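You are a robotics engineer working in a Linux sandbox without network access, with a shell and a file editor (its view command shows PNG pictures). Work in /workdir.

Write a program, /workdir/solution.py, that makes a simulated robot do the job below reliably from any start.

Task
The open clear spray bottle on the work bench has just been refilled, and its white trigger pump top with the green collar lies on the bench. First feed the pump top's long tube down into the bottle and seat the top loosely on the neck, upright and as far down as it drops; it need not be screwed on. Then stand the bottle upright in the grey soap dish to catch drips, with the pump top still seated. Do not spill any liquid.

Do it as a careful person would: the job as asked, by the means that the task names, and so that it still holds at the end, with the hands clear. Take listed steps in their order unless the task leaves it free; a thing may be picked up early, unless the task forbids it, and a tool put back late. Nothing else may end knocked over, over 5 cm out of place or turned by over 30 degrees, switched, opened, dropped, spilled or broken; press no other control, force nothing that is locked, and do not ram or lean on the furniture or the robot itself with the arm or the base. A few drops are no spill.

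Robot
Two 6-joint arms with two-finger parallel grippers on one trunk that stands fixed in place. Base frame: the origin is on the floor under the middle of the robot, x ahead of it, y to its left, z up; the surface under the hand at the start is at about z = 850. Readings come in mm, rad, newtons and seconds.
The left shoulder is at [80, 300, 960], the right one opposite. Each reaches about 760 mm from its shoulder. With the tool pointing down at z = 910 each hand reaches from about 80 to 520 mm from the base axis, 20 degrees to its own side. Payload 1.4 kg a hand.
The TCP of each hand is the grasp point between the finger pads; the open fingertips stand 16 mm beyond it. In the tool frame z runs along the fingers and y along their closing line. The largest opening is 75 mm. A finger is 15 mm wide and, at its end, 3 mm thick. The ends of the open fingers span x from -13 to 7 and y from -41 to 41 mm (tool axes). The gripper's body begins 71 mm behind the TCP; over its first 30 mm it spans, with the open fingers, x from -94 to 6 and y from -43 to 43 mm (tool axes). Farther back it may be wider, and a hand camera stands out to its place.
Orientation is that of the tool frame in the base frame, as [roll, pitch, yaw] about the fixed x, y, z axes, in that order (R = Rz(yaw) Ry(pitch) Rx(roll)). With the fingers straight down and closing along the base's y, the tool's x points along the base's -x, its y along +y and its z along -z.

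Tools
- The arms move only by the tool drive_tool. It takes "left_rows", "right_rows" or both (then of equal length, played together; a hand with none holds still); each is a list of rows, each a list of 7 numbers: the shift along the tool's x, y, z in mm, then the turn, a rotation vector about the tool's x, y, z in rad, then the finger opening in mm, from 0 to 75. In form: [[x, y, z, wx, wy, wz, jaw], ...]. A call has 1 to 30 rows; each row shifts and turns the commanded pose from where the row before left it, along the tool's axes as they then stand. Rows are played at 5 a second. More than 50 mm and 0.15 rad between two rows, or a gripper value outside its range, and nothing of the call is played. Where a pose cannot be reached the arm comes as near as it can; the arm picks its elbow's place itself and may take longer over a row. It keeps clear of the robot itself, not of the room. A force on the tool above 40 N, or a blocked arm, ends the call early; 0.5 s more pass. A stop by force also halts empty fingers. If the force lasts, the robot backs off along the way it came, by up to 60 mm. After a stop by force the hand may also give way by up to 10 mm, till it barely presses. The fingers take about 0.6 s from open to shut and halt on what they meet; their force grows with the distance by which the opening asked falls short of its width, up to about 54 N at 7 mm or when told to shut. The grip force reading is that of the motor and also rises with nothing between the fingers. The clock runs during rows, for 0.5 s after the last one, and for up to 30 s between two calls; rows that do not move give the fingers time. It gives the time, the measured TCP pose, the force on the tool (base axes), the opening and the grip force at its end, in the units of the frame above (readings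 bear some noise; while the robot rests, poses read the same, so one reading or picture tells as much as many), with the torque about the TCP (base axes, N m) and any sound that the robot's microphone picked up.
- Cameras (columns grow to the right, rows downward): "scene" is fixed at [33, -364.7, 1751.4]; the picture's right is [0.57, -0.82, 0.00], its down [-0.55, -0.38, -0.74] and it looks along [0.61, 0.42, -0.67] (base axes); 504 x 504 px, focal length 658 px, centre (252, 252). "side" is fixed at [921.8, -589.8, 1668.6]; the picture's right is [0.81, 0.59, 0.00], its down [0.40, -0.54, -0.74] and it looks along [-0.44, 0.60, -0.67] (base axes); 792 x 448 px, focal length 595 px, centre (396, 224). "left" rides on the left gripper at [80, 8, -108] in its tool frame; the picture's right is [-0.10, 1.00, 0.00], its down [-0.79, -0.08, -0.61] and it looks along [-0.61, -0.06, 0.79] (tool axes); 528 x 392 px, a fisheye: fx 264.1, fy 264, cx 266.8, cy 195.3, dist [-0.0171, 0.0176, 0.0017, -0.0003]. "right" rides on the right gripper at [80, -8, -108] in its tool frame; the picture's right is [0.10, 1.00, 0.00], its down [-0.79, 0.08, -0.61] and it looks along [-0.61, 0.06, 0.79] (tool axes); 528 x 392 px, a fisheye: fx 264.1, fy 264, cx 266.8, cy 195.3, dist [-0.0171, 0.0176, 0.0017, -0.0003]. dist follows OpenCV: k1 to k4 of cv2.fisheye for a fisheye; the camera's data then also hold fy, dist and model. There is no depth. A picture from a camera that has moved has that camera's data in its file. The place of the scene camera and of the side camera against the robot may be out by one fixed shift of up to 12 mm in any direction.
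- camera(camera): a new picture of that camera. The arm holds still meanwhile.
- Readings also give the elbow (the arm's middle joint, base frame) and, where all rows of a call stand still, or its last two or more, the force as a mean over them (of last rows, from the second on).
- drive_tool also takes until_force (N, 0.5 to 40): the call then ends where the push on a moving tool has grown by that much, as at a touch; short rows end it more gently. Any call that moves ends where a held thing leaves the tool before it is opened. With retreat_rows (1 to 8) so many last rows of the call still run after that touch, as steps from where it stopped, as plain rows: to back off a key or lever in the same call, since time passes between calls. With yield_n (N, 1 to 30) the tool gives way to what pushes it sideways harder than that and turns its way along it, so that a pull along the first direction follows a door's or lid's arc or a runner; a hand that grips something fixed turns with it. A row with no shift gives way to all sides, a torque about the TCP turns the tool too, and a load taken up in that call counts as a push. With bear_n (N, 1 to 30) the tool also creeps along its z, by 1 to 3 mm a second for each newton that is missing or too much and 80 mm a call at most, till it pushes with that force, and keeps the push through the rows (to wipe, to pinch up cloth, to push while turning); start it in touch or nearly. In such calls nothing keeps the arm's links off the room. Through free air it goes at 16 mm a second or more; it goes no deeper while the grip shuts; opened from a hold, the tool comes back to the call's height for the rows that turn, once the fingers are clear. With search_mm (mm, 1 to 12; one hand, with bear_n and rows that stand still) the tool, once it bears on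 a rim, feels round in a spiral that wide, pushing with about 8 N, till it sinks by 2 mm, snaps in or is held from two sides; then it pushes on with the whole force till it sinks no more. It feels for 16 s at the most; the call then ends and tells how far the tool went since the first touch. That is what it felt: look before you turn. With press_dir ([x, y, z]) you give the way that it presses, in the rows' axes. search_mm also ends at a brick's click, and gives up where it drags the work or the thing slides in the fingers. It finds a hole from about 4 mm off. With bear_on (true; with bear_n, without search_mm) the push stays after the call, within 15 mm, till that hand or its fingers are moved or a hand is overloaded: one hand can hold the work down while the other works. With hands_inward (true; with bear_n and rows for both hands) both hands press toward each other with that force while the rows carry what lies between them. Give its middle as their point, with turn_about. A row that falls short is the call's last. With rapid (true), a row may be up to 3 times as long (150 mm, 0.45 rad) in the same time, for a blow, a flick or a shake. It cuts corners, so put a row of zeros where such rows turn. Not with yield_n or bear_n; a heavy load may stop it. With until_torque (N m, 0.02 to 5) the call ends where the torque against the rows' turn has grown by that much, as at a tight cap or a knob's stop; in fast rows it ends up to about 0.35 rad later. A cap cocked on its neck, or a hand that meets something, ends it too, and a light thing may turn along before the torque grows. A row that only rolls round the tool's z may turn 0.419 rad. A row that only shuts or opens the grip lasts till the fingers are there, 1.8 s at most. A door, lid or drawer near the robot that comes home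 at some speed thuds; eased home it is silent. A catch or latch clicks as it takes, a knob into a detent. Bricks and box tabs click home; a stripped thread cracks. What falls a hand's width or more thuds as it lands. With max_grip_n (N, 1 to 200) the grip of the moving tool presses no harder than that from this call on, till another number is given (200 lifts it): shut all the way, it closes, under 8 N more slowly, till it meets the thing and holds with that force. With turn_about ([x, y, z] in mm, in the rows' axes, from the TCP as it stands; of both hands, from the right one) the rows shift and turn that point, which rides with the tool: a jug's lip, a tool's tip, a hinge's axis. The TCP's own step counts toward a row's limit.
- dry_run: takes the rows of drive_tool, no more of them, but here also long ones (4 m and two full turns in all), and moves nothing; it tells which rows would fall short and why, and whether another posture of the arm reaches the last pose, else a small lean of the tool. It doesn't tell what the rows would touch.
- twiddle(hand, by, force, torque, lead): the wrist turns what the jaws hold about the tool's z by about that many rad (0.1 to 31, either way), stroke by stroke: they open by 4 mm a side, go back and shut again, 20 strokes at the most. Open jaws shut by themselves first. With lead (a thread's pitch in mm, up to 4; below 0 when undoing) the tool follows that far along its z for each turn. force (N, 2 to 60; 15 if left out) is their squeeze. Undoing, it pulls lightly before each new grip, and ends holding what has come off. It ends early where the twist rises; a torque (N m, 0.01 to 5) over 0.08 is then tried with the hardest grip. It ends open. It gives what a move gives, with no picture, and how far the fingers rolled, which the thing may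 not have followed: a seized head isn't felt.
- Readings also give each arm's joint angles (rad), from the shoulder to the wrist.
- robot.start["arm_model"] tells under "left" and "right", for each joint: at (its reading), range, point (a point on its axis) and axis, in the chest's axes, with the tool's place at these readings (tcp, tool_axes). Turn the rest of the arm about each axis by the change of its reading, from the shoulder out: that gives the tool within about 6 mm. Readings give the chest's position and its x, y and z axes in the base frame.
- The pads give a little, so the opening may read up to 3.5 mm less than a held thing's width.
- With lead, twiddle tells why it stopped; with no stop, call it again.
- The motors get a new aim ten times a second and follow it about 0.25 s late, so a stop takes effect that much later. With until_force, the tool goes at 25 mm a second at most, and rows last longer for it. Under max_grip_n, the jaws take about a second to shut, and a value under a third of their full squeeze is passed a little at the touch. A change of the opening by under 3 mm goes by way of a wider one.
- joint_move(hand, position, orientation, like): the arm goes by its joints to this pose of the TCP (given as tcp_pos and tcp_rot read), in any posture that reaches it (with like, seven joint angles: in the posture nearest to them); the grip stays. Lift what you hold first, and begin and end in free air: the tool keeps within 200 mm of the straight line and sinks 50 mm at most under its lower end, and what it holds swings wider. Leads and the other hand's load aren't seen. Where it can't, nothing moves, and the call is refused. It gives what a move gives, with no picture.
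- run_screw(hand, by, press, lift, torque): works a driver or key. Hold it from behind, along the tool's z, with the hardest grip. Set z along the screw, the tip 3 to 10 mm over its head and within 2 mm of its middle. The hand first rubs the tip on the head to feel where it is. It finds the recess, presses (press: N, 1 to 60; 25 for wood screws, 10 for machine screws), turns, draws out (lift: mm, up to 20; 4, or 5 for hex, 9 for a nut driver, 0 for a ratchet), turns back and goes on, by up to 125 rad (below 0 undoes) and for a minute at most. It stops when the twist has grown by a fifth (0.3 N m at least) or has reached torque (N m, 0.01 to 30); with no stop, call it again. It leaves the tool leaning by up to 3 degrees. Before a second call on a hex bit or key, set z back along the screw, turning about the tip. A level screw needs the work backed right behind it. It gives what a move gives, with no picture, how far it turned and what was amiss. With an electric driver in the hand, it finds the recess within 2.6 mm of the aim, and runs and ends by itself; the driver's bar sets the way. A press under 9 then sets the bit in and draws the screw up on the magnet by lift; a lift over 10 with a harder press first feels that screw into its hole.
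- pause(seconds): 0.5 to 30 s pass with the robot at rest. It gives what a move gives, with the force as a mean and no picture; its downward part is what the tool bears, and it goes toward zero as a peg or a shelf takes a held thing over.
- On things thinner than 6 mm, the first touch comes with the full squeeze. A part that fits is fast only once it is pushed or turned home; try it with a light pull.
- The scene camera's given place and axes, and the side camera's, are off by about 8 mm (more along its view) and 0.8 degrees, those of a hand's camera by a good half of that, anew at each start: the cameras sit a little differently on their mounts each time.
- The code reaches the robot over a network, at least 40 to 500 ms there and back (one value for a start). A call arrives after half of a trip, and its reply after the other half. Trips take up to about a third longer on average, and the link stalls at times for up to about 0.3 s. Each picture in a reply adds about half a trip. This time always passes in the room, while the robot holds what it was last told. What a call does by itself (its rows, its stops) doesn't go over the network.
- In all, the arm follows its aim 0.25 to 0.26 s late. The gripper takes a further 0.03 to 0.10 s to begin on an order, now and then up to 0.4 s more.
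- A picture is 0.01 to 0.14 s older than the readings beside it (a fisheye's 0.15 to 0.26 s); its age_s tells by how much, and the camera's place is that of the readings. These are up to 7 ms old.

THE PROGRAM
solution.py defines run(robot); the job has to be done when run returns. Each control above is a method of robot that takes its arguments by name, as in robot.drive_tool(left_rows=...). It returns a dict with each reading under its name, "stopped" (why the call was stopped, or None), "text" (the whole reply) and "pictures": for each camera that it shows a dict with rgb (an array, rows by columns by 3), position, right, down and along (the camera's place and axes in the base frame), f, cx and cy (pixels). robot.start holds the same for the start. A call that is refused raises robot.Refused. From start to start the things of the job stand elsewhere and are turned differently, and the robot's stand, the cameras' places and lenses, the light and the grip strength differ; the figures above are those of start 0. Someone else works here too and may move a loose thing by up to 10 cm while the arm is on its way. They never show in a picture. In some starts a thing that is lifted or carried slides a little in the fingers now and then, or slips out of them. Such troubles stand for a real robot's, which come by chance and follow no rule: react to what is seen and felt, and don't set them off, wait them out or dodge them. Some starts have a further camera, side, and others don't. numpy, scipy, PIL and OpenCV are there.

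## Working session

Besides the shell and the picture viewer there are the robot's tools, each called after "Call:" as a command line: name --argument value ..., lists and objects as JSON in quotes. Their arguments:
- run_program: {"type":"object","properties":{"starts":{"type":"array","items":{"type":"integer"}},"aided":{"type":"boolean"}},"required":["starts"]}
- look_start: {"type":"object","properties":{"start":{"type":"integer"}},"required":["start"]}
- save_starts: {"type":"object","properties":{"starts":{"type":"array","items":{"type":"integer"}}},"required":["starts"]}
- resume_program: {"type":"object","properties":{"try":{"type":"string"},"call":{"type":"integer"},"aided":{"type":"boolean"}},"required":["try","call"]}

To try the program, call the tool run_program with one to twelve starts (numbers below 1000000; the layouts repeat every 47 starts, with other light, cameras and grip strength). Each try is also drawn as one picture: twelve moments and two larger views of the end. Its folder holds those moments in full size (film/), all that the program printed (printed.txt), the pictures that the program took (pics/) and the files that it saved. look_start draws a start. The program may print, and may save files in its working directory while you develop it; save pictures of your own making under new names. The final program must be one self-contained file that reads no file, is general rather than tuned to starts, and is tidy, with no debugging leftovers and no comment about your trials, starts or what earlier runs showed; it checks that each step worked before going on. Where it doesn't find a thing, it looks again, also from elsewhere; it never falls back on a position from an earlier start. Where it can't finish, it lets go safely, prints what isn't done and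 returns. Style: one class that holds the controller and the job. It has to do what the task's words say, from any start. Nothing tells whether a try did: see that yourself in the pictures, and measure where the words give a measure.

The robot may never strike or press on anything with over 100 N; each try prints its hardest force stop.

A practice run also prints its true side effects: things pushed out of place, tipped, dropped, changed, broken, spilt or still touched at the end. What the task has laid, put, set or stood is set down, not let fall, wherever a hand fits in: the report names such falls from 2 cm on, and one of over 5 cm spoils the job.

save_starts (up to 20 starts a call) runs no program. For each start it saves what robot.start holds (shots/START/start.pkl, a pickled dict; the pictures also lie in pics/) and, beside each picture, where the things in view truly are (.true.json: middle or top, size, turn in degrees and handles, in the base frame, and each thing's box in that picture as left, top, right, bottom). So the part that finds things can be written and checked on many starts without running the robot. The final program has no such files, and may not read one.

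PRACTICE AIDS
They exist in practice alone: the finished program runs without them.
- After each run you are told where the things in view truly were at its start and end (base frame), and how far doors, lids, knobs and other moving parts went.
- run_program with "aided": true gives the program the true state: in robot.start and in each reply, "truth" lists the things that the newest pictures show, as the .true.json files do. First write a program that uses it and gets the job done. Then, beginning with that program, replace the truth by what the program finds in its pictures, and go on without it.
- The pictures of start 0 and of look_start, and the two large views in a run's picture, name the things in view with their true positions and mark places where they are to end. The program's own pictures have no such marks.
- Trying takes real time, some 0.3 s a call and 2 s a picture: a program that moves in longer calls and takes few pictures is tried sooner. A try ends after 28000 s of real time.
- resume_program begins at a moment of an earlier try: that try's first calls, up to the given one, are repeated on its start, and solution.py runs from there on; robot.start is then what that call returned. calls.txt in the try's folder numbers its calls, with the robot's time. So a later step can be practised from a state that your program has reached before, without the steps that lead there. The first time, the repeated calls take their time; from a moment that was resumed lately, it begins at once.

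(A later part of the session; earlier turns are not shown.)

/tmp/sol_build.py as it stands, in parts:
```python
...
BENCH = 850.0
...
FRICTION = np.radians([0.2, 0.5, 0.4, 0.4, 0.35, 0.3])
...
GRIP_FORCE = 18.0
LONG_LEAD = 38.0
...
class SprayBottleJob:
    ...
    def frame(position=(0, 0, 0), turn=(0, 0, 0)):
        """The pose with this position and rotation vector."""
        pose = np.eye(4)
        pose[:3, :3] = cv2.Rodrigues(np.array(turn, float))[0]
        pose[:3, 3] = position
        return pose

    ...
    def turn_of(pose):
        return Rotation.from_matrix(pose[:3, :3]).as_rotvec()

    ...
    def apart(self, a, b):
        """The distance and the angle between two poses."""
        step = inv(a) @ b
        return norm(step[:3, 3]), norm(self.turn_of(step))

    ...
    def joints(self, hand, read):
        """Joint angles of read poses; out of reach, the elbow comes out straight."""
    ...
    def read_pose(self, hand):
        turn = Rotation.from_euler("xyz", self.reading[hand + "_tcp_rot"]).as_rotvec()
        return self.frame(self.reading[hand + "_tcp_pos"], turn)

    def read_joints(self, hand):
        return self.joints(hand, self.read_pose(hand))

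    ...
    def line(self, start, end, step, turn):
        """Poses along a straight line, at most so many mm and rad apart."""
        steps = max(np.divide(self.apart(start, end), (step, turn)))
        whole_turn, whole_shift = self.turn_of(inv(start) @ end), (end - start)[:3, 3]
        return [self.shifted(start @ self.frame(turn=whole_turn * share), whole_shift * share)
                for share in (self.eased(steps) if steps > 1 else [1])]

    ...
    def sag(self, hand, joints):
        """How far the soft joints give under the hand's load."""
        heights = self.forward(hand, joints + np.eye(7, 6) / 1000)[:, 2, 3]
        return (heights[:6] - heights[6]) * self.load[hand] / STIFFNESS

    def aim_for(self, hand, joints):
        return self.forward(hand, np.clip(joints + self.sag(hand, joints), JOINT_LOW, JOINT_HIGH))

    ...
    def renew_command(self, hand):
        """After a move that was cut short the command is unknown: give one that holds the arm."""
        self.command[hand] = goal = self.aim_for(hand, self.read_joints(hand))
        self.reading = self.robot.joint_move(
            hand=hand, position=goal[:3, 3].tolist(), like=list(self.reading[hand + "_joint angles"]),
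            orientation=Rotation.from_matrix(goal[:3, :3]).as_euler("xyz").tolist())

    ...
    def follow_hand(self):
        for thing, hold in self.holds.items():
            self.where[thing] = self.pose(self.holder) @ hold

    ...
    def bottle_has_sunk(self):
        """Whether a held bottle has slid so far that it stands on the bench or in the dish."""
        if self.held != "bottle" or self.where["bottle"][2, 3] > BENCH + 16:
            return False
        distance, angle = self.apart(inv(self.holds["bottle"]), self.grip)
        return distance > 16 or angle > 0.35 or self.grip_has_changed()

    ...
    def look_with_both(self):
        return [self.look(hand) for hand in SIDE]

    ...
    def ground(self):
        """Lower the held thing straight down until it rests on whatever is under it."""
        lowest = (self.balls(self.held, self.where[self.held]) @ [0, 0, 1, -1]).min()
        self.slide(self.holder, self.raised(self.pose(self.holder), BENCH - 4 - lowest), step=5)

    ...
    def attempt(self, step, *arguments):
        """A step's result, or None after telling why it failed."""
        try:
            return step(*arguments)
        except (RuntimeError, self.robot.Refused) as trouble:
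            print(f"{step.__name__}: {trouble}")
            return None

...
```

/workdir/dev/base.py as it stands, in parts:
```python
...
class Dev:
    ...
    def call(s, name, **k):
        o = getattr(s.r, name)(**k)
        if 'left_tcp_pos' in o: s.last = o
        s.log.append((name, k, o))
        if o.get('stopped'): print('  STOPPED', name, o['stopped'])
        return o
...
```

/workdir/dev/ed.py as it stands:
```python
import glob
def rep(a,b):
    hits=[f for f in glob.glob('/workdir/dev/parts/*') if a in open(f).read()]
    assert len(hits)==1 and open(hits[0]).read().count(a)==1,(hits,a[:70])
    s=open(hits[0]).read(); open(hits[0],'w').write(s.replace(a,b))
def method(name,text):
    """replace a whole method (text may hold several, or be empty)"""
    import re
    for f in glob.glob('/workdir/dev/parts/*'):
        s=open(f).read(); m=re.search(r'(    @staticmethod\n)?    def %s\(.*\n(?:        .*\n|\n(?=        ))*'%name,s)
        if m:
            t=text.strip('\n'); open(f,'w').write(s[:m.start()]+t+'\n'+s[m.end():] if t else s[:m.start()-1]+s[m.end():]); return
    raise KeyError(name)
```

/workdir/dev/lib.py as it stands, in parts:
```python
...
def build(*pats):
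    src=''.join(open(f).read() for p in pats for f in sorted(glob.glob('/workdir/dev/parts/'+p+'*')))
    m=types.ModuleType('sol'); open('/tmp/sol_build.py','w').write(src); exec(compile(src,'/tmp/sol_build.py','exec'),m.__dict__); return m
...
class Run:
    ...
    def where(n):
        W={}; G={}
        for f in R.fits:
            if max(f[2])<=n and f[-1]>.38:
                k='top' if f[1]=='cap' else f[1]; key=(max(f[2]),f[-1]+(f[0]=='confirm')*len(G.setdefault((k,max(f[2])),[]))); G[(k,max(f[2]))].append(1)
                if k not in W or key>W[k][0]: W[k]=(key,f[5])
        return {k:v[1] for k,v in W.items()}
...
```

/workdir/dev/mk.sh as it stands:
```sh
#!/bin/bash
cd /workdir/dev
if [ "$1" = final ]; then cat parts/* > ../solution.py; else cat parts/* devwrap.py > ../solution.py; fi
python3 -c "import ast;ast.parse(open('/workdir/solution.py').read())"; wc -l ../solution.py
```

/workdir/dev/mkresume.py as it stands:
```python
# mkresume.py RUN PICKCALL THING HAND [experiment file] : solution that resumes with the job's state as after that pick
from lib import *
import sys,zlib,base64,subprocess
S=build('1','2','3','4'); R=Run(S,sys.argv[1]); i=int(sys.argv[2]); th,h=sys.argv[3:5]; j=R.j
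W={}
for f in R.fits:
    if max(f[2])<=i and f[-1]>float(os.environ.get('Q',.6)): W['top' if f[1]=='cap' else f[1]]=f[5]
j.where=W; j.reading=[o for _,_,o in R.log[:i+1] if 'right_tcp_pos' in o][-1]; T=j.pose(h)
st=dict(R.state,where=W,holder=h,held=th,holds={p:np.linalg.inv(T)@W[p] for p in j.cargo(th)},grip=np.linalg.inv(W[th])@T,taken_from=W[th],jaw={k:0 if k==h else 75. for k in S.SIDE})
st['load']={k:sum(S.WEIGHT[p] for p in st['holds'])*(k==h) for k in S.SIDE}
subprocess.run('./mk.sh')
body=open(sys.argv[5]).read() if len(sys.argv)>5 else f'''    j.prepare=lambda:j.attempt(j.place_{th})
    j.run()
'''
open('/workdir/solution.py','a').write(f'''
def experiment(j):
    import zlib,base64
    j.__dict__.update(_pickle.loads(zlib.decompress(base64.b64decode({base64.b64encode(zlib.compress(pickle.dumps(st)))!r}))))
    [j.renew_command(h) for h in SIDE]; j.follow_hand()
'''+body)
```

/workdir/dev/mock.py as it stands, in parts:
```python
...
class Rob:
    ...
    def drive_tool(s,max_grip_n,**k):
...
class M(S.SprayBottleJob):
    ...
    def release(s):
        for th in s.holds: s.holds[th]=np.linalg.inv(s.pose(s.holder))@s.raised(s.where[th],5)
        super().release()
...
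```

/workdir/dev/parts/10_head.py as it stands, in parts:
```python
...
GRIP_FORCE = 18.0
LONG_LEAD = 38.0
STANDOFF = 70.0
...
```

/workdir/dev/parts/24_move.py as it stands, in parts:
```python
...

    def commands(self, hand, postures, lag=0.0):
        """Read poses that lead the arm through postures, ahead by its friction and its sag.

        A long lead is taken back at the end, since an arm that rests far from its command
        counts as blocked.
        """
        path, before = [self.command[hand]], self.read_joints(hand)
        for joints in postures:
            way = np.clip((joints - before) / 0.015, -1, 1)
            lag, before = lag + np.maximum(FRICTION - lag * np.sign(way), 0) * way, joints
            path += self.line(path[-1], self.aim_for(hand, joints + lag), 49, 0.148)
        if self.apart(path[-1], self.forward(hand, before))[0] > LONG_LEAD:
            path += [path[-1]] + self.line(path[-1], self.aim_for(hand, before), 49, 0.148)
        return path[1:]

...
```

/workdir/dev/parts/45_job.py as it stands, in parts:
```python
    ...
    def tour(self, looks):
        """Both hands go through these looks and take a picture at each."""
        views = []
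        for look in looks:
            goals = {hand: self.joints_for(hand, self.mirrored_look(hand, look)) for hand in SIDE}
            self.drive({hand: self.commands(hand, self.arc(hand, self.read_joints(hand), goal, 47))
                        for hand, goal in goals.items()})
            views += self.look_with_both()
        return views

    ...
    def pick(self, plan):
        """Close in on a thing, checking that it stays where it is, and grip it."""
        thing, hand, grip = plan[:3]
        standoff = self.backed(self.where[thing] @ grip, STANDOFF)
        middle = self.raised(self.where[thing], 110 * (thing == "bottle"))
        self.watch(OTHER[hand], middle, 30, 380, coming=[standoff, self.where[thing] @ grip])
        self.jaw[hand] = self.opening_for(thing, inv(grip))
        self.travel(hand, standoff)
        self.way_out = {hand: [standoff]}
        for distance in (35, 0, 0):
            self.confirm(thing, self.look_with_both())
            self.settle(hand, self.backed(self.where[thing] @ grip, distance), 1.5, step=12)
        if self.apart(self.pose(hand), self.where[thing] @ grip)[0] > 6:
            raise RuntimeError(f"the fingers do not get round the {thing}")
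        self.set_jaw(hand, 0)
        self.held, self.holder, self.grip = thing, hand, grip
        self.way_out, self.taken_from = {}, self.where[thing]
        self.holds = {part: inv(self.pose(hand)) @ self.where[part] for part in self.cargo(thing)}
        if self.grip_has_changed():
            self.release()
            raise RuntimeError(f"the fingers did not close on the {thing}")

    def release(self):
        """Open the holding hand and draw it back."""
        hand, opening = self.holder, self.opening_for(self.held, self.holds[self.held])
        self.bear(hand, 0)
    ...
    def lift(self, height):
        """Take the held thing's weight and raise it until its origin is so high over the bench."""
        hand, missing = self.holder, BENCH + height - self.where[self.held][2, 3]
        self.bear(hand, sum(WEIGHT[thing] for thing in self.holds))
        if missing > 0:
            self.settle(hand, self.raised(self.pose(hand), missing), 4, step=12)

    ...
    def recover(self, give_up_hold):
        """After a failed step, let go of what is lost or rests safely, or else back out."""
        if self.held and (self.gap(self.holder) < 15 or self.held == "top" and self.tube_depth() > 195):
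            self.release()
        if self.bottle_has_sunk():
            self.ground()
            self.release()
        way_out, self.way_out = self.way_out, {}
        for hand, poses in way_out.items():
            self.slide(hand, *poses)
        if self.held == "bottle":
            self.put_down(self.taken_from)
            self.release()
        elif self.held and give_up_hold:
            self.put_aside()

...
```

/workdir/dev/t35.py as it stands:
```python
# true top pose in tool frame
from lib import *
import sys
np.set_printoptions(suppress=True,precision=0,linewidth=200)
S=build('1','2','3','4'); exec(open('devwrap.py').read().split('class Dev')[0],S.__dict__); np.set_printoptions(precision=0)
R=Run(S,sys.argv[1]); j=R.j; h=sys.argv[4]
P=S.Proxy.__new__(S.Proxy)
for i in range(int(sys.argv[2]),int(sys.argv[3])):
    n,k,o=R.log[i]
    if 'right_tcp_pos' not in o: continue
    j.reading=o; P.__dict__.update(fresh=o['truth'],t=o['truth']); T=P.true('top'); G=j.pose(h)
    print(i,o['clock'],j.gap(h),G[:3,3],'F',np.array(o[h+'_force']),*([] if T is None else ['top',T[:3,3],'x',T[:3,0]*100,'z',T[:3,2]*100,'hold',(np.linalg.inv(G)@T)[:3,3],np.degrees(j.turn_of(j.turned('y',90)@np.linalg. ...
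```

```bash
cd /workdir/dev; awk '$1>=145 && $1<=166' ../runs/039_start3413/dbg.txt | sed 's/  */ /g' | cut -c1-150; python3 t35.py 039_start3413 145 152 left | cut -c1-200
```

```text
145 pick bottle left gap 43.0 [171.6 -0.2 -37.1] [ 6.6 9. 71.6] err 3.2 1.4 -2.6 / -0
149 !! stopped in row 4 (left hand): the held thing left the tool; the commanded pose is now the measured one ['stopped in row 4 (left hand): the held
150 settle!FAILED [-1. 1.5 32.8] 5.0
150 lift!FAILED 15.0 err 14.4 -7.2 49.8 / 1
150 carry_bottle!FAILED err 14.4 -7.2 49.8 / 1 TRUE bottle [659. -97. 850.] tilt 0 top-b [ 0.7 -0.2 234.2] tilt 0
150 advance!FAILED FAILED t=239.8
152 lift 15.0 err 14.2 -7.9 49.4 / 1
154 check_hold!FAILED [215.9 3.4 -63.2] [10.1 13. 68.3] err 2.5 -0.5 -0.2 / -2 q 0.29 0.51 0.58 0.62
154 carry_bottle!FAILED err 2.5 -0.5 -0.2 / -2 TRUE bottle [659. -97. 851.] tilt 0 top-b [ 0.5 -0.2 233.4] tilt 0
154 recover!FAILED False
158 lift 15.0 err 3.4 1.2 0.5 / -1
160 check_hold!FAILED [215.2 3.8 -65.1] [10. 12.9 68.1] err 1.8 2.3 0.6 / -1 q 0.61 0.60 0.46 0.49
160 carry_bottle!FAILED err 1.8 2.3 0.6 / -1 TRUE bottle [658. -98. 862.] tilt 0 top-b [ 1.2 0.8 233.4] tilt 0
160 advance!FAILED FAILED t=251.1
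164 release TRUE bottle [657. -97. 850.] tilt 0 top-b [ 0.3 0. 233.1] tilt 0
164 recover True
145 230.6 43.0 [ 668.  -98. 1023.] F [ 2. -2. -1.] top [ 659.  -98. 1083.] x [100.   9.   0.] z [ -0.   0. 100.] hold [-61.  -3.   2.] [ 2. 10. 27.]
146 232.6 43.0 [ 668.  -98. 1023.] F [ 1. -1. -1.] top [ 659.  -98. 1083.] x [100.   9.   0.] z [ -0.   0. 100.] hold [-61.  -3.   2.] [ 2. 10. 27.]
147 234.6 43.0 [ 668.  -99. 1025.] F [-0.  0. -1.] top [ 659.  -98. 1084.] x [100.   9.   0.] z [ -0.   0. 100.] hold [-60.  -3.   2.] [ 3. 10. 27.]
148 236.7 43.0 [ 667.  -99. 1033.] F [-3.  2. -6.] top [ 660.  -98. 1092.] x [100.   9.  -1.] z [  1.  -0. 100.] hold [-59.  -2.   2.] [ 2. 10. 27.]
149 238.7 32.5 [ 667.  -98. 1073.] F [-2.  0.  0.] top [ 660.  -97. 1084.] x [100.   5.  -1.] z [  1.  -0. 100.] hold [-12.  -3.  -4.] [ 4. 15. 25.]
150 239.8 32.5 [ 667.  -97. 1075.] F [ 0. -0. -1.] top [ 660.  -97. 1084.] x [100.   5.  -0.] z [  0.  -0. 100.] hold [-10.  -3.  -4.] [ 5. 15. 24.]
151 241.7 32.5 [ 667.  -97. 1075.] F [-1.  2. -3.] top [ 660.  -97. 1084.] x [100.   5.  -1.] z [  1.  -0. 100.] hold [-10.  -3.  -4.] [ 5. 15. 24.]
```

```bash
cd /workdir/dev; cat > t44.py <<'EOF'
# commanded against read joints
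from lib import *
import sys
np.set_printoptions(suppress=True,precision=1,linewidth=200)
S=build('1','2','3','4'); R=Run(S,sys.argv[1]); j=R.j; h=sys.argv[2]; C=j.read_pose(h)
show=set(sum((list(range(int(a.split('-')[0]),int(a.split('-')[-1])+1)) for a in sys.argv[3:]),[]))
for i,(n,k,o) in enumerate(R.log):
    if 'right_tcp_pos' not in o: continue
    j.reading=o; rows=k.get(h+'_rows',[]); C0=C
    for r in rows: C=C@j.frame(r[:3],r[3:6])
    if n=='joint_move' and k['hand']==h: C=j.frame(k['position'],Rot.from_euler('xyz',k['orientation']).as_rotvec())
    q=j.read_joints(h)
    if i in show: print(i,n[0],len(rows),'q',np.degrees(q),'lead',np.degrees(j.joints(h,C)-q),(C-j.read_pose(h))[:3,3].round(),'STOP' if o['stopped'] else '')
EOF
python3 t44.py 039_start3056 right 157-173 232-257 | sed 's/  */ /g'
```

```text
157 d 2 q [ -2.4 27. 93.5 -35.3 37.2 4.8] lead [ 0.1 0.6 0.1 0.1 -0. -0.1] [ 1. 1. -6.] 
158 d 0 q [ -2.4 27. 93.5 -35.3 37.2 4.8] lead [ 0.1 0.6 0.1 0.1 -0. -0.1] [ 1. 1. -6.] 
159 d 7 q [ -2.5 26.9 93.4 -35.6 37.3 4.9] lead [ 0.1 -1. -0.8 -3.2 -0.2 -0.1] [ 1. -0. 27.] 
160 d 4 q [ -2.5 25.5 91.7 -32.5 37.2 4.9] lead [ 0. -2.1 -1.4 -2.6 -0.2 -0.1] [-0. -0. 40.] 
163 d 7 q [ -0.6 24.7 93.6 -35.8 34.3 6.8] lead [-0.1 -1. -0.7 -3.3 0. -0.3] [ 0. -1. 28.] 
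164 d 5 q [ 5.3 24.6 93.7 -35.5 27.4 6.1] lead [ 0.1 -0.1 -1.7 -3.2 -0.5 -0.2] [ 4. 0. 28.] 
165 d 4 q [ 11.3 26.8 90.4 -34.7 20.3 5.7] lead [ 0. -0.3 -1.1 -3.4 -0.3 -0. ] [ 2. -0. 26.] 
166 d 4 q [ 17.4 29.2 86.9 -33.3 13.2 5.7] lead [ 0.2 -0.4 -1.1 -3.6 -0.7 -0.2] [ 2. 1. 28.] 
167 d 4 q [ 23.6 32.7 81.9 -32.2 5.2 5.2] lead [-0.2 -0.3 -1.7 -2.8 -0.1 -0.1] [ 3. -1. 30.] 
168 d 2 q [ 23.6 32.7 81.7 -32. 5.3 5.2] lead [ 0. -1.3 -0.8 -4.2 -0.1 0.1] [-1. -0. 38.] 
169 d 6 q [ 23.5 31.5 79.1 -23.8 5.4 5.2] lead [ 0.1 -2.2 -1.2 -7.3 -0.1 -0. ] [-2. -1. 65.] STOP
170 j 0 q [ 23.4 31.4 79. -23.8 5.4 5.2] lead [ 0.1 -1.2 -0.9 -4. -0. 0.1] [-0. 1. 38.] 
171 d 0 q [ 23.5 31.4 79. -23.8 5.4 5.2] lead [ 0. -1.2 -0.9 -4.1 0. 0.1] [-0. 1. 38.] 
172 d 2 q [ 23.5 31.4 79. -23.8 5.4 5.2] lead [ 0. -1.3 -1. -4. -0. 0.1] [ 0. 0. 39.] 
232 d 7 q [ 21.4 33. 72.7 -20.9 14.4 4.2] lead [ 0. -1.8 -0.6 -3.7 -0.3 0. ] [-3. -1. 40.] 
235 d 5 q [ 28.2 37.4 64.6 -18.1 5.3 4. ] lead [ 0.1 -0.2 -1.8 -3.2 -0.4 -0.1] [ 1. 1. 32.] 
236 d 5 q [ 32.2 43.1 55.3 -14.3 0.1 3.9] lead [ 0.2 -0. -2. -2.9 -0.5 -0.2] [ 1. 2. 30.] 
237 d 4 q [ 33.6 45.6 51.5 -12.4 -1.7 3.8] lead [ 0.3 0.1 -2.5 -2.8 -0.6 -0.2] [ 1. 3. 32.] 
238 d 3 q [ 33.5 45.7 51.5 -12.7 -1.7 3.8] lead [ 0.1 -1.5 -1. -3.8 0. 0.1] [-3. -1. 43.] 
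241 d 4 q [ 33.7 45.7 51.9 -14.5 -3.6 4.8] lead [ 0.2 -1.5 -1. -3.4 -0.2 0.1] [-4. -1. 42.] 
242 d 4 q [ 33.5 46.1 52.9 -11.9 -1.7 5. ] lead [-0.3 -1.4 -1.2 -7.5 0.3 0. ] [ 1. -3. 59.] STOP
243 j 0 q [ 33.5 46. 52.9 -12.1 -1.8 5. ] lead [-0. -1.3 -1. -3.8 0.1 0. ] [-1. -1. 40.] 
244 d 0 q [ 33.5 46. 52.9 -12.1 -1.7 5. ] lead [-0. -1.3 -1. -3.8 0. 0. ] [-1. -1. 40.] 
245 d 2 q [ 33.5 46.3 53.2 -10.5 -1.7 5. ] lead [-0. -1.7 -1.4 -5.7 -0. 0.1] [-0. -1. 56.] STOP
246 j 0 q [ 33.6 46.2 53.2 -10.6 -1.7 5. ] lead [-0. -1.3 -1. -3.9 -0. 0. ] [ 0. -0. 41.] 
247 d 0 q [ 33.6 46.2 53.2 -10.6 -1.7 5. ] lead [-0. -1.3 -1. -3.9 -0. 0. ] [ 0. -0. 41.] 
248 d 2 q [ 33.6 46.4 53.2 -10.5 -1.6 5.2] lead [-0. -1.5 -1.1 -4.1 -0.1 -0.1] [-0. -0. 45.] STOP
249 j 0 q [ 33.6 46.2 53.2 -10.7 -1.8 5.1] lead [-0. -1.3 -1. -3.9 0.2 0.1] [ 0. 0. 40.] 
250 d 0 q [ 33.6 46.2 53.2 -10.7 -1.8 5.1] lead [-0. -1.3 -1. -3.8 0.1 0.1] [-0. 0. 40.] 
251 d 2 q [ 33.5 46.3 53.4 -10.7 -1.7 5.2] lead [ 0. -1.5 -1.2 -4. -0.1 -0. ] [-0. -0. 45.] STOP
252 j 0 q [ 33.6 46.2 53.4 -11. -1.6 5.3] lead [-0. -1.3 -1.1 -3.8 -0.1 0. ] [ 0. -0. 40.] 
253 d 0 q [ 33.5 46.2 53.4 -11. -1.6 5.3] lead [ 0. -1.3 -1. -3.8 -0.1 0. ] [ 0. 0. 40.] 
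254 d 2 q [ 33.6 46.2 53.4 -11.5 -1.7 5.4] lead [-0. -1.4 -1. -3.5 0.2 -0.1] [-0. -0. 39.] 
255 d 7 q [33.5 45.7 48.4 -5.9 -1.7 5.5] lead [ 0. -1.9 -1.5 -3.2 -0.1 0. ] [-3. -2. 50.] 
256 d 4 q [33.6 46.1 48. -2. -1.7 5.5] lead [-0. -2.4 -1.1 -7. -0.1 0. ] [-1. -1. 67.] STOP
257 j 0 q [33.5 46. 47.9 -2. -1.6 5.5] lead [ 0.1 -1.3 -1. -4. -0.1 0. ] [-0. 1. 41.] 
```

```bash
cd /workdir/dev; cat > /tmp/e7.py <<'EOF'
from ed import *
method('commands','''
    def commands(self, hand, postures, lag=0.0):
        """Read poses that lead the arm through postures, ahead by its friction and its sag."""
        path, before = [self.command[hand]], self.read_joints(hand)
        for joints in postures:
            way = np.clip((joints - before) / 0.015, -1, 1)
            lag, before = lag + np.maximum(FRICTION - lag * np.sign(way), 0) * way, joints
            path += self.line(path[-1], self.aim_for(hand, joints + lag), 49, 0.148)
        return path[1:]
''')
method('drive','''
    def play(self, rows, command):
        """Send rows that end at this command; returns whether all of them were played."""
        self.reading = self.robot.drive_tool(**rows, max_grip_n=GRIP_FORCE)
        self.command.update(command)
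        stopped = self.reading["stopped"]
        cut_short = stopped or "out of reach" in self.reading["text"]
        for hand in command if cut_short else ():
            self.attempt(self.renew_command, hand)
        self.follow_hand()
        if stopped:
            raise RuntimeError(f"a move was stopped: {stopped}")
        if self.held == "bottle" and self.lead(self.holder, self.command) > 2 * LONG_LEAD:
            self.renew_command(self.holder)
            raise RuntimeError("the bottle is caught on something")
        return not cut_short

    def lead(self, hand, command):
        return self.apart(command[hand], self.read_pose(hand))[0]

    def drive(self, paths, rest=1):
        """Play read poses for one or both hands.

        An arm that sags under the bottle counts as blocked once it is slow for two rows of a
        call. Such rows go one to a call, and the arm's progress is checked after each.
        """
        count = max(len(path) for path in paths.values()) + rest
        rows, command = {}, {hand: self.command[hand] for hand in paths}
        for index in range(count):
            for hand, path in paths.items():
                pose = path[index] if index < len(path) else command[hand]
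                step, command[hand] = inv(command[hand]) @ pose, pose
                row = np.r_[step[:3, 3], self.turn_of(step), self.jaw[hand]]
                rows.setdefault(hand + "_rows", []).append(row.tolist())
            sagging = (hand, self.held) == (self.holder, "bottle") and self.lead(hand, command) > LONG_LEAD
            if sagging and norm(row[:3]) < 10 or index % 30 == 29 or index == count - 1:
                if not self.play(rows, command):
                    return
                rows = {}
''')
rep('LONG_LEAD = 38.0','LONG_LEAD = 36.0')
rep('''            self.release()
        if self.bottle_has_sunk():
            self.ground()
''','''            self.release()
        if self.held == "bottle" and not self.bottle_has_sunk():
            self.attempt(self.check_hold, self.look_with_both())
        if self.bottle_has_sunk():
            self.ground()
''')
rep('''        hand, missing = self.holder, BENCH + height - self.where[self.held][2, 3]
''','''        if self.bottle_has_sunk():
            raise RuntimeError("the bottle is held too high up to be lifted")
        hand, missing = self.holder, BENCH + height - self.where[self.held][2, 3]
''')
EOF
PYTHONPATH=. python3 /tmp/e7.py; python3 mock.py 1 | cut -c1-200; python3 mkresume.py 039_start3056 157 bottle right
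python3 - <<'EOF'
import sys; sys.path.insert(0,'/workdir/dev')
from lib import *
S=build('1','2','3','4'); o=[]
for d in sorted(glob.glob('/workdir/runs/03[59]_*')):
    if '3056' in d or '3413' in d: continue
    R=Run(S,d.split('/')[-1]); j=R.j; m=0
    for h in S.SIDE:
        j.reading=R.log[0][2]; C=j.read_pose(h)
        for n,k,r in R.log:
            if 'right_tcp_pos' not in r: continue
            j.reading=r
            for x in k.get(h+'_rows',[]): C=C@j.frame(x[:3],x[3:6])
            m=max(m,j.apart(C,j.read_pose(h))[0])
    o.append(round(m))
print('largest lead per run',o)
EOF
```

```text
1 g33  c19 r:top(0,0) feed[8, 8, 9] ang65 c15 r:bottle(40,-10) | rows 634 calls 85 pics 70 1s
1591 ../solution.py
largest lead per run [46, 32, 45, 43, 44, 40, 48, 48, 46, 45, 53, 46, 51, 53, 40, 41, 47, 42, 46, 42, 43, 45]
```

Call:
resume_program --try "039_start3056" --call 157 --aided true

```text
start 3056: the program ran to its end; ended at 516 s after 213 calls; force stops 0; side effects: none; picture: runs/040_start3056/film.png
truly, at the start (base frame, mm): spray head middle [442.0, -155.0, 883.0], turned -91.0 degrees; spray bottle middle [642.0, -220.0, 969.0], turned -152.0 degrees; soap dish middle [664.0, 85.0, 862.0], turned -161.0 degrees; spray nozzle middle [441.0, -282.0, 859.0], turned to 90.0 degrees (shut 0.0, open 90.0); trigger middle [441.0, -248.0, 868.0], turned to -0.0 degrees (shut 0.0, open 19.0); left bench drawer middle [521.0, 307.0, 712.0], slid to 0.0 (shut 0.0, open 340.0); scouring sponge middle [650.0, 350.0, 865.0]; middle bench drawer middle [521.0, -220.0, 712.0], slid to 0.0 (shut 0.0, open 340.0); bar of soap middle [810.0, 310.0, 865.0], turned -75.0 degrees; measuring jug middle [684.0, -470.0, 922.0], turned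 -120.0 degrees; nail brush middle [810.0, 450.0, 867.0], turned -70.0 degrees
truly, at the end (base frame, mm): spray head middle [651.0, 77.0, 1013.0], turned 8.0 degrees; spray bottle middle [651.0, 77.0, 978.0], turned -164.0 degrees; soap dish middle [658.0, 82.0, 862.0], turned -161.0 degrees; utility room light switch middle [63.0, 583.0, 1203.0], turned to 7.0 degrees (shut -7.0, open 7.0); scouring sponge middle [650.0, 350.0, 865.0]; measuring jug middle [684.0, -470.0, 922.0], turned -120.0 degrees
truly, parts that move: spray nozzle turns from 0 (shut) to 90 (open) degrees: 90 at the start, 90 to 90 on the way, 90 at the end; trigger turns from 0 (shut) to 19 (open) degrees: -0 at the start, -0 to -0 on the way, -0 at the end; left bench drawer slides from 0 (shut) to 340 (open) mm: 0 at the start, 0 to 0 on the way, 0 at the end; middle bench drawer slides from 0 (shut) to 340 (open) mm: 0 at the start, 0 to 0 on the way, 0 at the end; utility room light switch turns from -7 (shut) to 7 (open) degrees: 7 at the start, 7 to 7 on the way, 7 at the end; soap dispenser pump slides from 0 (shut) to 13 (open) mm: -0 at the start, -0 to -0 on the way, -0 at the end
place_bottle: the bottle does not come down in the dish
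advance: a move was stopped: stopped in row 1 (right hand): the arm was blocked; the commanded pose is now the measured one
recover: a move was stopped: stopped in row 2 (right hand): the arm was blocked; the commanded pose is now the measured one
advance: a move was stopped: stopped in row 3 (right hand): the arm was blocked; the commanded pose is now the measured one
recover: a move was stopped: stopped in row 1 (right hand): the arm was blocked; the commanded pose is now the measured one
advance: a move was stopped: stopped in row 1 (right hand): the arm was blocked; the commanded pose is now the measured one
advance: a move was stopped: stopped in row 1 (right hand): the arm was blocked; the commanded pose is now the measured one
recover: a move was stopped: stopped in row 1 (right hand): the arm was blocked; the commanded pose is now the measured one
advance: a move was stopped: stopped in row 2 (right hand): the arm was blocked; the commanded pose is now the measured one
recover: a move was stopped: stopped in row 1 (right hand): the arm was blocked; the commanded pose is now the measured one
Not done: the bottle is not seen standing in the dish with its top seated.
```

```bash
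cd /workdir/dev; python3 t44.py 040_start3056 right 28-85 | sed 's/  */ /g; s/ q \[.*\] lead / /' | cut -c1-100; grep -v "^[0-9]* *!!\|settle" ../runs/040_start3056/dbg.txt | sed 's/  */ /g' | cut -c1-150 | head -22
```

```text
28 d 5 [ 0.2 -0.5 -1.4 -3.3 -0.6 -0.3] [ 0. 0. 32.] 
29 d 3 [ 0.3 -0.3 -1.3 -3.4 -0.7 -0.4] [-1. 1. 29.] 
30 d 2 [ 0.3 -0.4 -1.6 -3.1 -0.8 -0.4] [-1. 1. 31.] 
31 d 4 [ 0.4 -0.2 -1.7 -3.1 -0.8 -0.6] [-1. 2. 30.] 
32 d 2 [-0. -1.3 -0.6 -4.2 0.2 -0.1] [-3. -1. 38.] 
33 d 1 [-0. -1.3 -0.6 -4.1 0.2 -0.1] [-3. -1. 38.] 
36 d 2 [ 0.2 -0.8 -0.2 -4.5 -0.3 -0.3] [-3. -0. 30.] 
37 d 2 [-0.2 -0.5 -0.9 -4.2 0.3 -0.2] [ 1. -2. 31.] 
38 d 3 [ 0. -0.2 -0.4 -4.1 0.1 -0.2] [-0. 0. 23.] 
39 d 2 [ 0.3 -0.2 -0.8 -3.7 -0.2 -0.1] [-1. 3. 24.] 
40 d 2 [ 0.2 -0.1 -1.4 -3.7 -0.1 -0.1] [ 0. 2. 29.] 
41 d 2 [ 0.1 -0.4 -1.6 -3.5 -0.1 -0.1] [ 0. 1. 33.] 
42 d 6 [ 0.1 -0.2 0.1 -3.2 -0. -0.1] [-1. 0. 15.] 
45 d 0 [ 0.1 -0.1 0.1 -3.3 -0. -0.1] [-1. 0. 15.] 
46 d 3 [ 0. -1.1 -0.9 -3.6 -0. -0.1] [-2. -1. 36.] 
47 d 1 [-0. -1.4 -1.1 -3.8 0. -0.2] [-2. -2. 42.] STOP
48 j 0 [ 0. -1.2 -1. -3.8 0.1 0. ] [-2. -1. 39.] 
51 d 2 [ 0. -2.8 -2. -3.1 0.1 -0.4] [-4. -2. 64.] STOP
52 j 0 [ 0. -1.3 -1. -3.6 0.1 0. ] [-2. -0. 39.] 
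53 d 0 [-0. -1.3 -1. -3.6 0.1 0. ] [-1. -1. 39.] 
54 d 1 [-0. -1.4 -1. -3.9 0.1 0. ] [-2. -1. 41.] 
55 d 1 [ 0. -1.4 -1. -3.9 0. 0. ] [-2. -1. 42.] 
56 d 3 [ 0. -3.2 -1.6 -5.9 -0. -0. ] [-5. -3. 76.] STOP
57 j 0 [-0. -1.3 -0.9 -3.8 0.1 -0. ] [-0. -1. 40.] 
60 d 0 [-0. -1.3 -1. -3.8 0. -0. ] [-1. -0. 40.] 
61 d 1 [-0. -1.4 -1. -3.9 -0. 0. ] [-0. -1. 42.] 
62 d 1 [-0.1 -1.4 -1. -4. -0. 0. ] [-0. -1. 42.] 
63 d 1 [ 0.1 -1.6 -1.1 -3.6 0. 0. ] [-2. -0. 44.] 
64 d 2 [ 0. -2.1 -2.1 -2.8 0. 0. ] [-3. -2. 55.] 
65 d 1 [-0. -2.5 -2.4 -5.1 -0. -0. ] [-2. -2. 72.] STOP
66 j 0 [ 0.1 -1.3 -1. -3.6 -0.1 -0. ] [-1. 1. 39.] 
67 d 0 [ 0. -1.3 -1. -3.6 0. -0. ] [-0. -0. 39.] 
68 d 1 [-0. -1.3 -1.1 -3.9 -0.1 0.1] [-0. -0. 41.] 
69 d 1 [-0. -1.6 -1. -5.6 0. 0. ] [ 1. 0. 51.] STOP
70 j 0 [-0. -1.3 -1. -3.5 -0. -0.1] [ 0. 0. 38.] 
73 d 0 [ 0.1 -1.3 -1.1 -3.5 -0.1 -0.1] [ 0. 0. 39.] 
74 d 1 [-0. -1.4 -1. -3.9 0.1 0. ] [ 0. -0. 41.] 
75 d 1 [-0. -1.4 -1. -3.9 0.2 0. ] [ 0. 0. 41.] 
76 d 1 [-0.1 -1.5 -1.1 -3.4 0.1 0. ] [-0. -1. 41.] 
77 d 2 [-0.1 -1.8 -1.5 -2.9 0.2 0. ] [-1. -2. 46.] 
78 d 1 [ 0.1 -1.7 -1.9 -2.6 0.1 0. ] [-2. -0. 48.] 
79 d 1 [ 0. -1.7 -1.9 -2.6 -0.1 0. ] [-2. -1. 47.] 
82 d 1 [-0.3 -2.2 -0.9 -3.4 0.6 0.2] [-2. -3. 48.] 
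83 d 1 [-0.3 -2.3 -0.7 -3.7 0.7 0.2] [-2. -4. 49.] 
84 d 1 [-0.3 -2.3 -0.4 -4.2 0.3 0.1] [-2. -4. 48.] 
85 d 1 [-0.3 -2.5 -0.4 -3.7 0.6 0.1] [-3. -4. 48.] 
8 lift 15.0 err 0.3 -0.1 1.7 / 2
10 check_hold [165.6 5.8 -8. ] [ 1.8 1.7 -0.9] err -0.3 4.1 5.0 / 4 q 0.57 0.51 0.40 0.44
10 confirm dish err 0.2 1.2 -2.7 / 2 moved 3.8 q 0.84 0.84
25 lift 42.0 err 3.7 2.9 9.1 / 4
27 check_hold [167.6 6.9 -8.5] [2.1 1.6 0.1] err 2.9 3.7 7.1 / 5 q 0.63
27 confirm dish err -0.0 1.0 -2.7 / 3 moved 0.3 q 0.81 0.81
33 lift 42.0 err 5.2 2.7 9.8 / 6
35 check_hold [168.9 6.6 -10.5] [2. 2.3 0.8] err 3.4 1.7 8.4 / 6 q 0.62
36 carry_bottle err 5.3 2.9 8.0 / 6 TRUE bottle [658. 83. 890.] tilt 4 top-b [ -6.6 2.2 236.4] tilt 4 in dish [ 6.3 -0.1 40. ] -6
36 confirm dish err -0.5 1.3 -2.7 / 3 moved 1.2 q 0.78 0.75
44 check_hold [167.4 6.3 -11.9] [2.1 2.5 1.1] err 7.1 4.2 8.9 / 6 q 0.60 0.60 0.44 0.32
44 lower 9.6 TRUE bottle [661. 86. 857.] tilt 5 top-b [ -8.6 0.9 236.7] tilt 5 in dish [ 2.5 -1.9 7. ] -3
48 lift!FAILED 42.0 err 7.6 4.8 10.7 / 6
48 carry_bottle!FAILED err 7.6 4.8 10.7 / 6 TRUE bottle [661. 87. 858.] tilt 5 top-b [ -8.6 -0.2 236.2] tilt 5 in dish [ 2.2 -2.9 8. ] -3
48 advance!FAILED FAILED t=306.4
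50 check_hold [167.6 6.1 -13.1] [1.8 2.8 0.6] err 6.6 4.2 10.4 / 6 q 0.62 0.61 0.48 0.32
52 recover!FAILED False
57 lift!FAILED 42.0 err -3.4 -3.7 10.2 / 6
57 carry_bottle!FAILED err -3.4 -3.7 10.2 / 6 TRUE bottle [655. 83. 859.] tilt 4 top-b [ 2.7 7.7 235.6] tilt 4 in dish [ 9.2 -1. 9. ] -3
57 advance!FAILED FAILED t=317.0
59 check_hold [171.9 3.5 -14.2] [0.9 2.9 0.4] err -3.6 -6.7 6.1 / 6 q 0.59 0.58 0.48 0.46
66 lift!FAILED 42.0 err -8.2 -11.0 9.1 / 5
```

```bash
cd /workdir/runs; for f in $(grep -l "right rest" */printed.txt); do echo $f; cut -c1-900 $f; done; grep -c blocked */printed.txt | grep -v ":0"; cd ../dev; python3 - <<'EOF'
from lib import *
np.set_printoptions(suppress=True,precision=1,linewidth=200)
S=build('1','2','3','4'); R=Run(S,'040_start3056'); j=R.j
print(R.log[47][2]['text'][:900])
EOF
```

```text
020_start12/printed.txt
right rest 33 (11,13,5,0):50 (11,13,5,0):48 (13,14,7,0):45 (13,14,7):46 (13,14,7,0,0,0):48 (20,20,0):48 (20,20,0,0):44 (30,0):44 (30,0,0,0):45 (6,6,6,6,6,6,0):44 (4,4,4,4,4,4,4,4,4,0):43 (13,14,12,-5,-7):36 (12,12,12,12,0):42 (15,15,15,15,15,0,0):31
020_start9/printed.txt
right rest 22 (11,13,5,0):38 (11,13,5,0):38 (13,14,7,0):38 (13,14,7):39 (13,14,7,0,0,0):36 (20,20,0):38 (20,20,0,0):36 (30,0):34 (30,0,0,0):38 (6,6,6,6,6,6,0):35 (4,4,4,4,4,4,4,4,4,0):37 (13,14,12,-5,-7):28 (12,12,12,12,0):33 (15,15,15,15,15,0,0):31
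008_start0/printed.txt:23
015_start12/printed.txt:6
015_start9/printed.txt:7
034_start952/printed.txt:2
039_start3056/printed.txt:7
040_start3056/printed.txt:9
clock: 305.4
left_tcp_pos: [511.1, 179.2, 1074.7]
left_tcp_rot: [-3.122, 0.684, 2.576]
left_force: [0.4, -1.7, 1.1]
left_ft_torque: [0.01, 0.02, 0.01]
left_finger_gap: 75.0
left_grip_force: 0.1
left_joint angles: [0.201, 0.386, 0.0, 1.077, 1.033, 1.325, -0.29]
left_elbow: [177.0, 276.0, 1205.0]
right_tcp_pos: [646.5, 86.9, 1061.0]
right_tcp_rot: [0.421, 1.391, 0.819]
right_force: [-0.2, 1.0, -0.7]
right_ft_torque: [-0.06, 0.12, 0.05]
right_finger_gap: 40.0
right_grip_force: 17.5
right_joint angles: [0.637, 0.853, 0.0, 1.232, -0.684, 1.812, 0.033]
right_elbow: [235.9, -169.9, 1133.0]
right joints allow a turn about the tool's z of: [1.92, -1.92]
chest position: [-0.0, -0.2, 959.9]
chest axes: [[1.0, 0.0, 0.0], [0.0, 1.0, 0.0], [0.0, 0.0, 1.0]]
stops so far: 1
stopped in row 1 (right hand): the arm was blocked; the commanded pose is now the measured one
```

```bash
cd /workdir/dev; ls; cat mk.sh; wc -l parts/*; diff -r old/parts_039 parts
```

```text
a.png
b.png
base.py
calib.py
common.py
devwrap.py
e1.py
e2.py
e3.py
e4.py
e5.py
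e6.py
ed.py
lib.py
mk.sh
mkresume.py
mock.py
mock2.py
mockall.sh
o1.txt
o2.txt
old
parts
shapefit.py
sum.py
t1.py
t10.py
t11.py
t12.py
t13.py
t14.py
t15.py
t16.py
t17.py
t18.py
t19.py
t2.py
t20.py
t20b.py
t21.py
t22.py
t23.py
t24.py
t25.py
t26.py
t27.py
t28.py
t29.py
t3.py
t30.py
t31.py
t32.py
t33.py
t34.py
t35.py
t4.py
t40.py
t41.py
t42.py
t43.py
t44.py
t5.py
t6.py
t7.py
t8.py
t9.py
tips.sh
#!/bin/bash
cd /workdir/dev
if [ "$1" = final ]; then cat parts/* > ../solution.py; else cat parts/* devwrap.py > ../solution.py; fi
python3 -c "import ast;ast.parse(open('/workdir/solution.py').read())"; wc -l ../solution.py
   50 parts/10_head.py
   82 parts/12_shapes.py
  162 parts/20_arm.py
  191 parts/24_move.py
  134 parts/28_cal.py
  327 parts/30_see.py
  168 parts/40_plan.py
  394 parts/45_job.py
    4 parts/49_run.py
 1512 total
diff -r old/parts_039/10_head.py parts/10_head.py
34c34
< LONG_LEAD = 38.0
---
> LONG_LEAD = 36.0
diff -r old/parts_039/24_move.py parts/24_move.py
32,36c32
<         """Read poses that lead the arm through postures, ahead by its friction and its sag.
< 
<         A long lead is taken back at the end, since an arm that rests far from its command
<         counts as blocked.
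<         """
---
>         """Read poses that lead the arm through postures, ahead by its friction and its sag."""
42,43d37
<         if self.apart(path[-1], self.forward(hand, before))[0] > LONG_LEAD:
<             path += [path[-1]] + self.line(path[-1], self.aim_for(hand, before), 49, 0.148)
52a47,65
>     def play(self, rows, command):
>         """Send rows that end at this command; returns whether all of them were played."""
>         self.reading = self.robot.drive_tool(**rows, max_grip_n=GRIP_FORCE)
>         self.command.update(command)
>         stopped = self.reading["stopped"]
>         cut_short = stopped or "out of reach" in self.reading["text"]
>         for hand in command if cut_short else ():
>             self.attempt(self.renew_command, hand)
>         self.follow_hand()
>         if stopped:
>             raise RuntimeError(f"a move was stopped: {stopped}")
>         if self.held == "bottle" and self.lead(self.holder, self.command) > 2 * LONG_LEAD:
>             self.renew_command(self.holder)
>             raise RuntimeError("the bottle is caught on something")
>         return not cut_short
> 
>     def lead(self, hand, command):
>         return self.apart(command[hand], self.read_pose(hand))[0]
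> 
54c67,71
<         """Play read poses for one or both hands."""
---
>         """Play read poses for one or both hands.
> 
>         An arm that sags under the bottle counts as blocked once it is slow for two rows of a
>         call. Such rows go one to a call, and the arm's progress is checked after each.
>         """
56,57c73,74
<         for first in range(0, count, 30):
<             rows, command = {hand + "_rows": [] for hand in paths}, dict(self.command)
---
>         rows, command = {}, {hand: self.command[hand] for hand in paths}
>         for index in range(count):
59,73c76,84
<                 for index in range(first, min(first + 30, count)):
<                     pose = path[index] if index < len(path) else command[hand]
<                     step, command[hand] = inv(command[hand]) @ pose, pose
<                     row = np.r_[step[:3, 3], self.turn_of(step), self.jaw[hand]]
<                     rows[hand + "_rows"].append(row.tolist())
<             self.reading = self.robot.drive_tool(**rows, max_grip_n=GRIP_FORCE)
<             self.command, stopped = command, self.reading["stopped"]
<             cut_short = stopped or "out of reach" in self.reading["text"]
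<             for hand in paths if cut_short else ():
<                 self.attempt(self.renew_command, hand)
<             self.follow_hand()
<             if stopped:
<                 raise RuntimeError(f"a move was stopped: {stopped}")
<             if cut_short:
<                 return
---
>                 pose = path[index] if index < len(path) else command[hand]
>                 step, command[hand] = inv(command[hand]) @ pose, pose
>                 row = np.r_[step[:3, 3], self.turn_of(step), self.jaw[hand]]
>                 rows.setdefault(hand + "_rows", []).append(row.tolist())
>             sagging = (hand, self.held) == (self.holder, "bottle") and self.lead(hand, command) > LONG_LEAD
>             if sagging and norm(row[:3]) < 10 or index % 30 == 29 or index == count - 1:
>                 if not self.play(rows, command):
>                     return
>                 rows = {}
diff -r old/parts_039/45_job.py parts/45_job.py
145a146,147
>         if self.bottle_has_sunk():
>             raise RuntimeError("the bottle is held too high up to be lifted")
346a349,350
>         if self.held == "bottle" and not self.bottle_has_sunk():
>             self.attempt(self.check_hold, self.look_with_both())
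```

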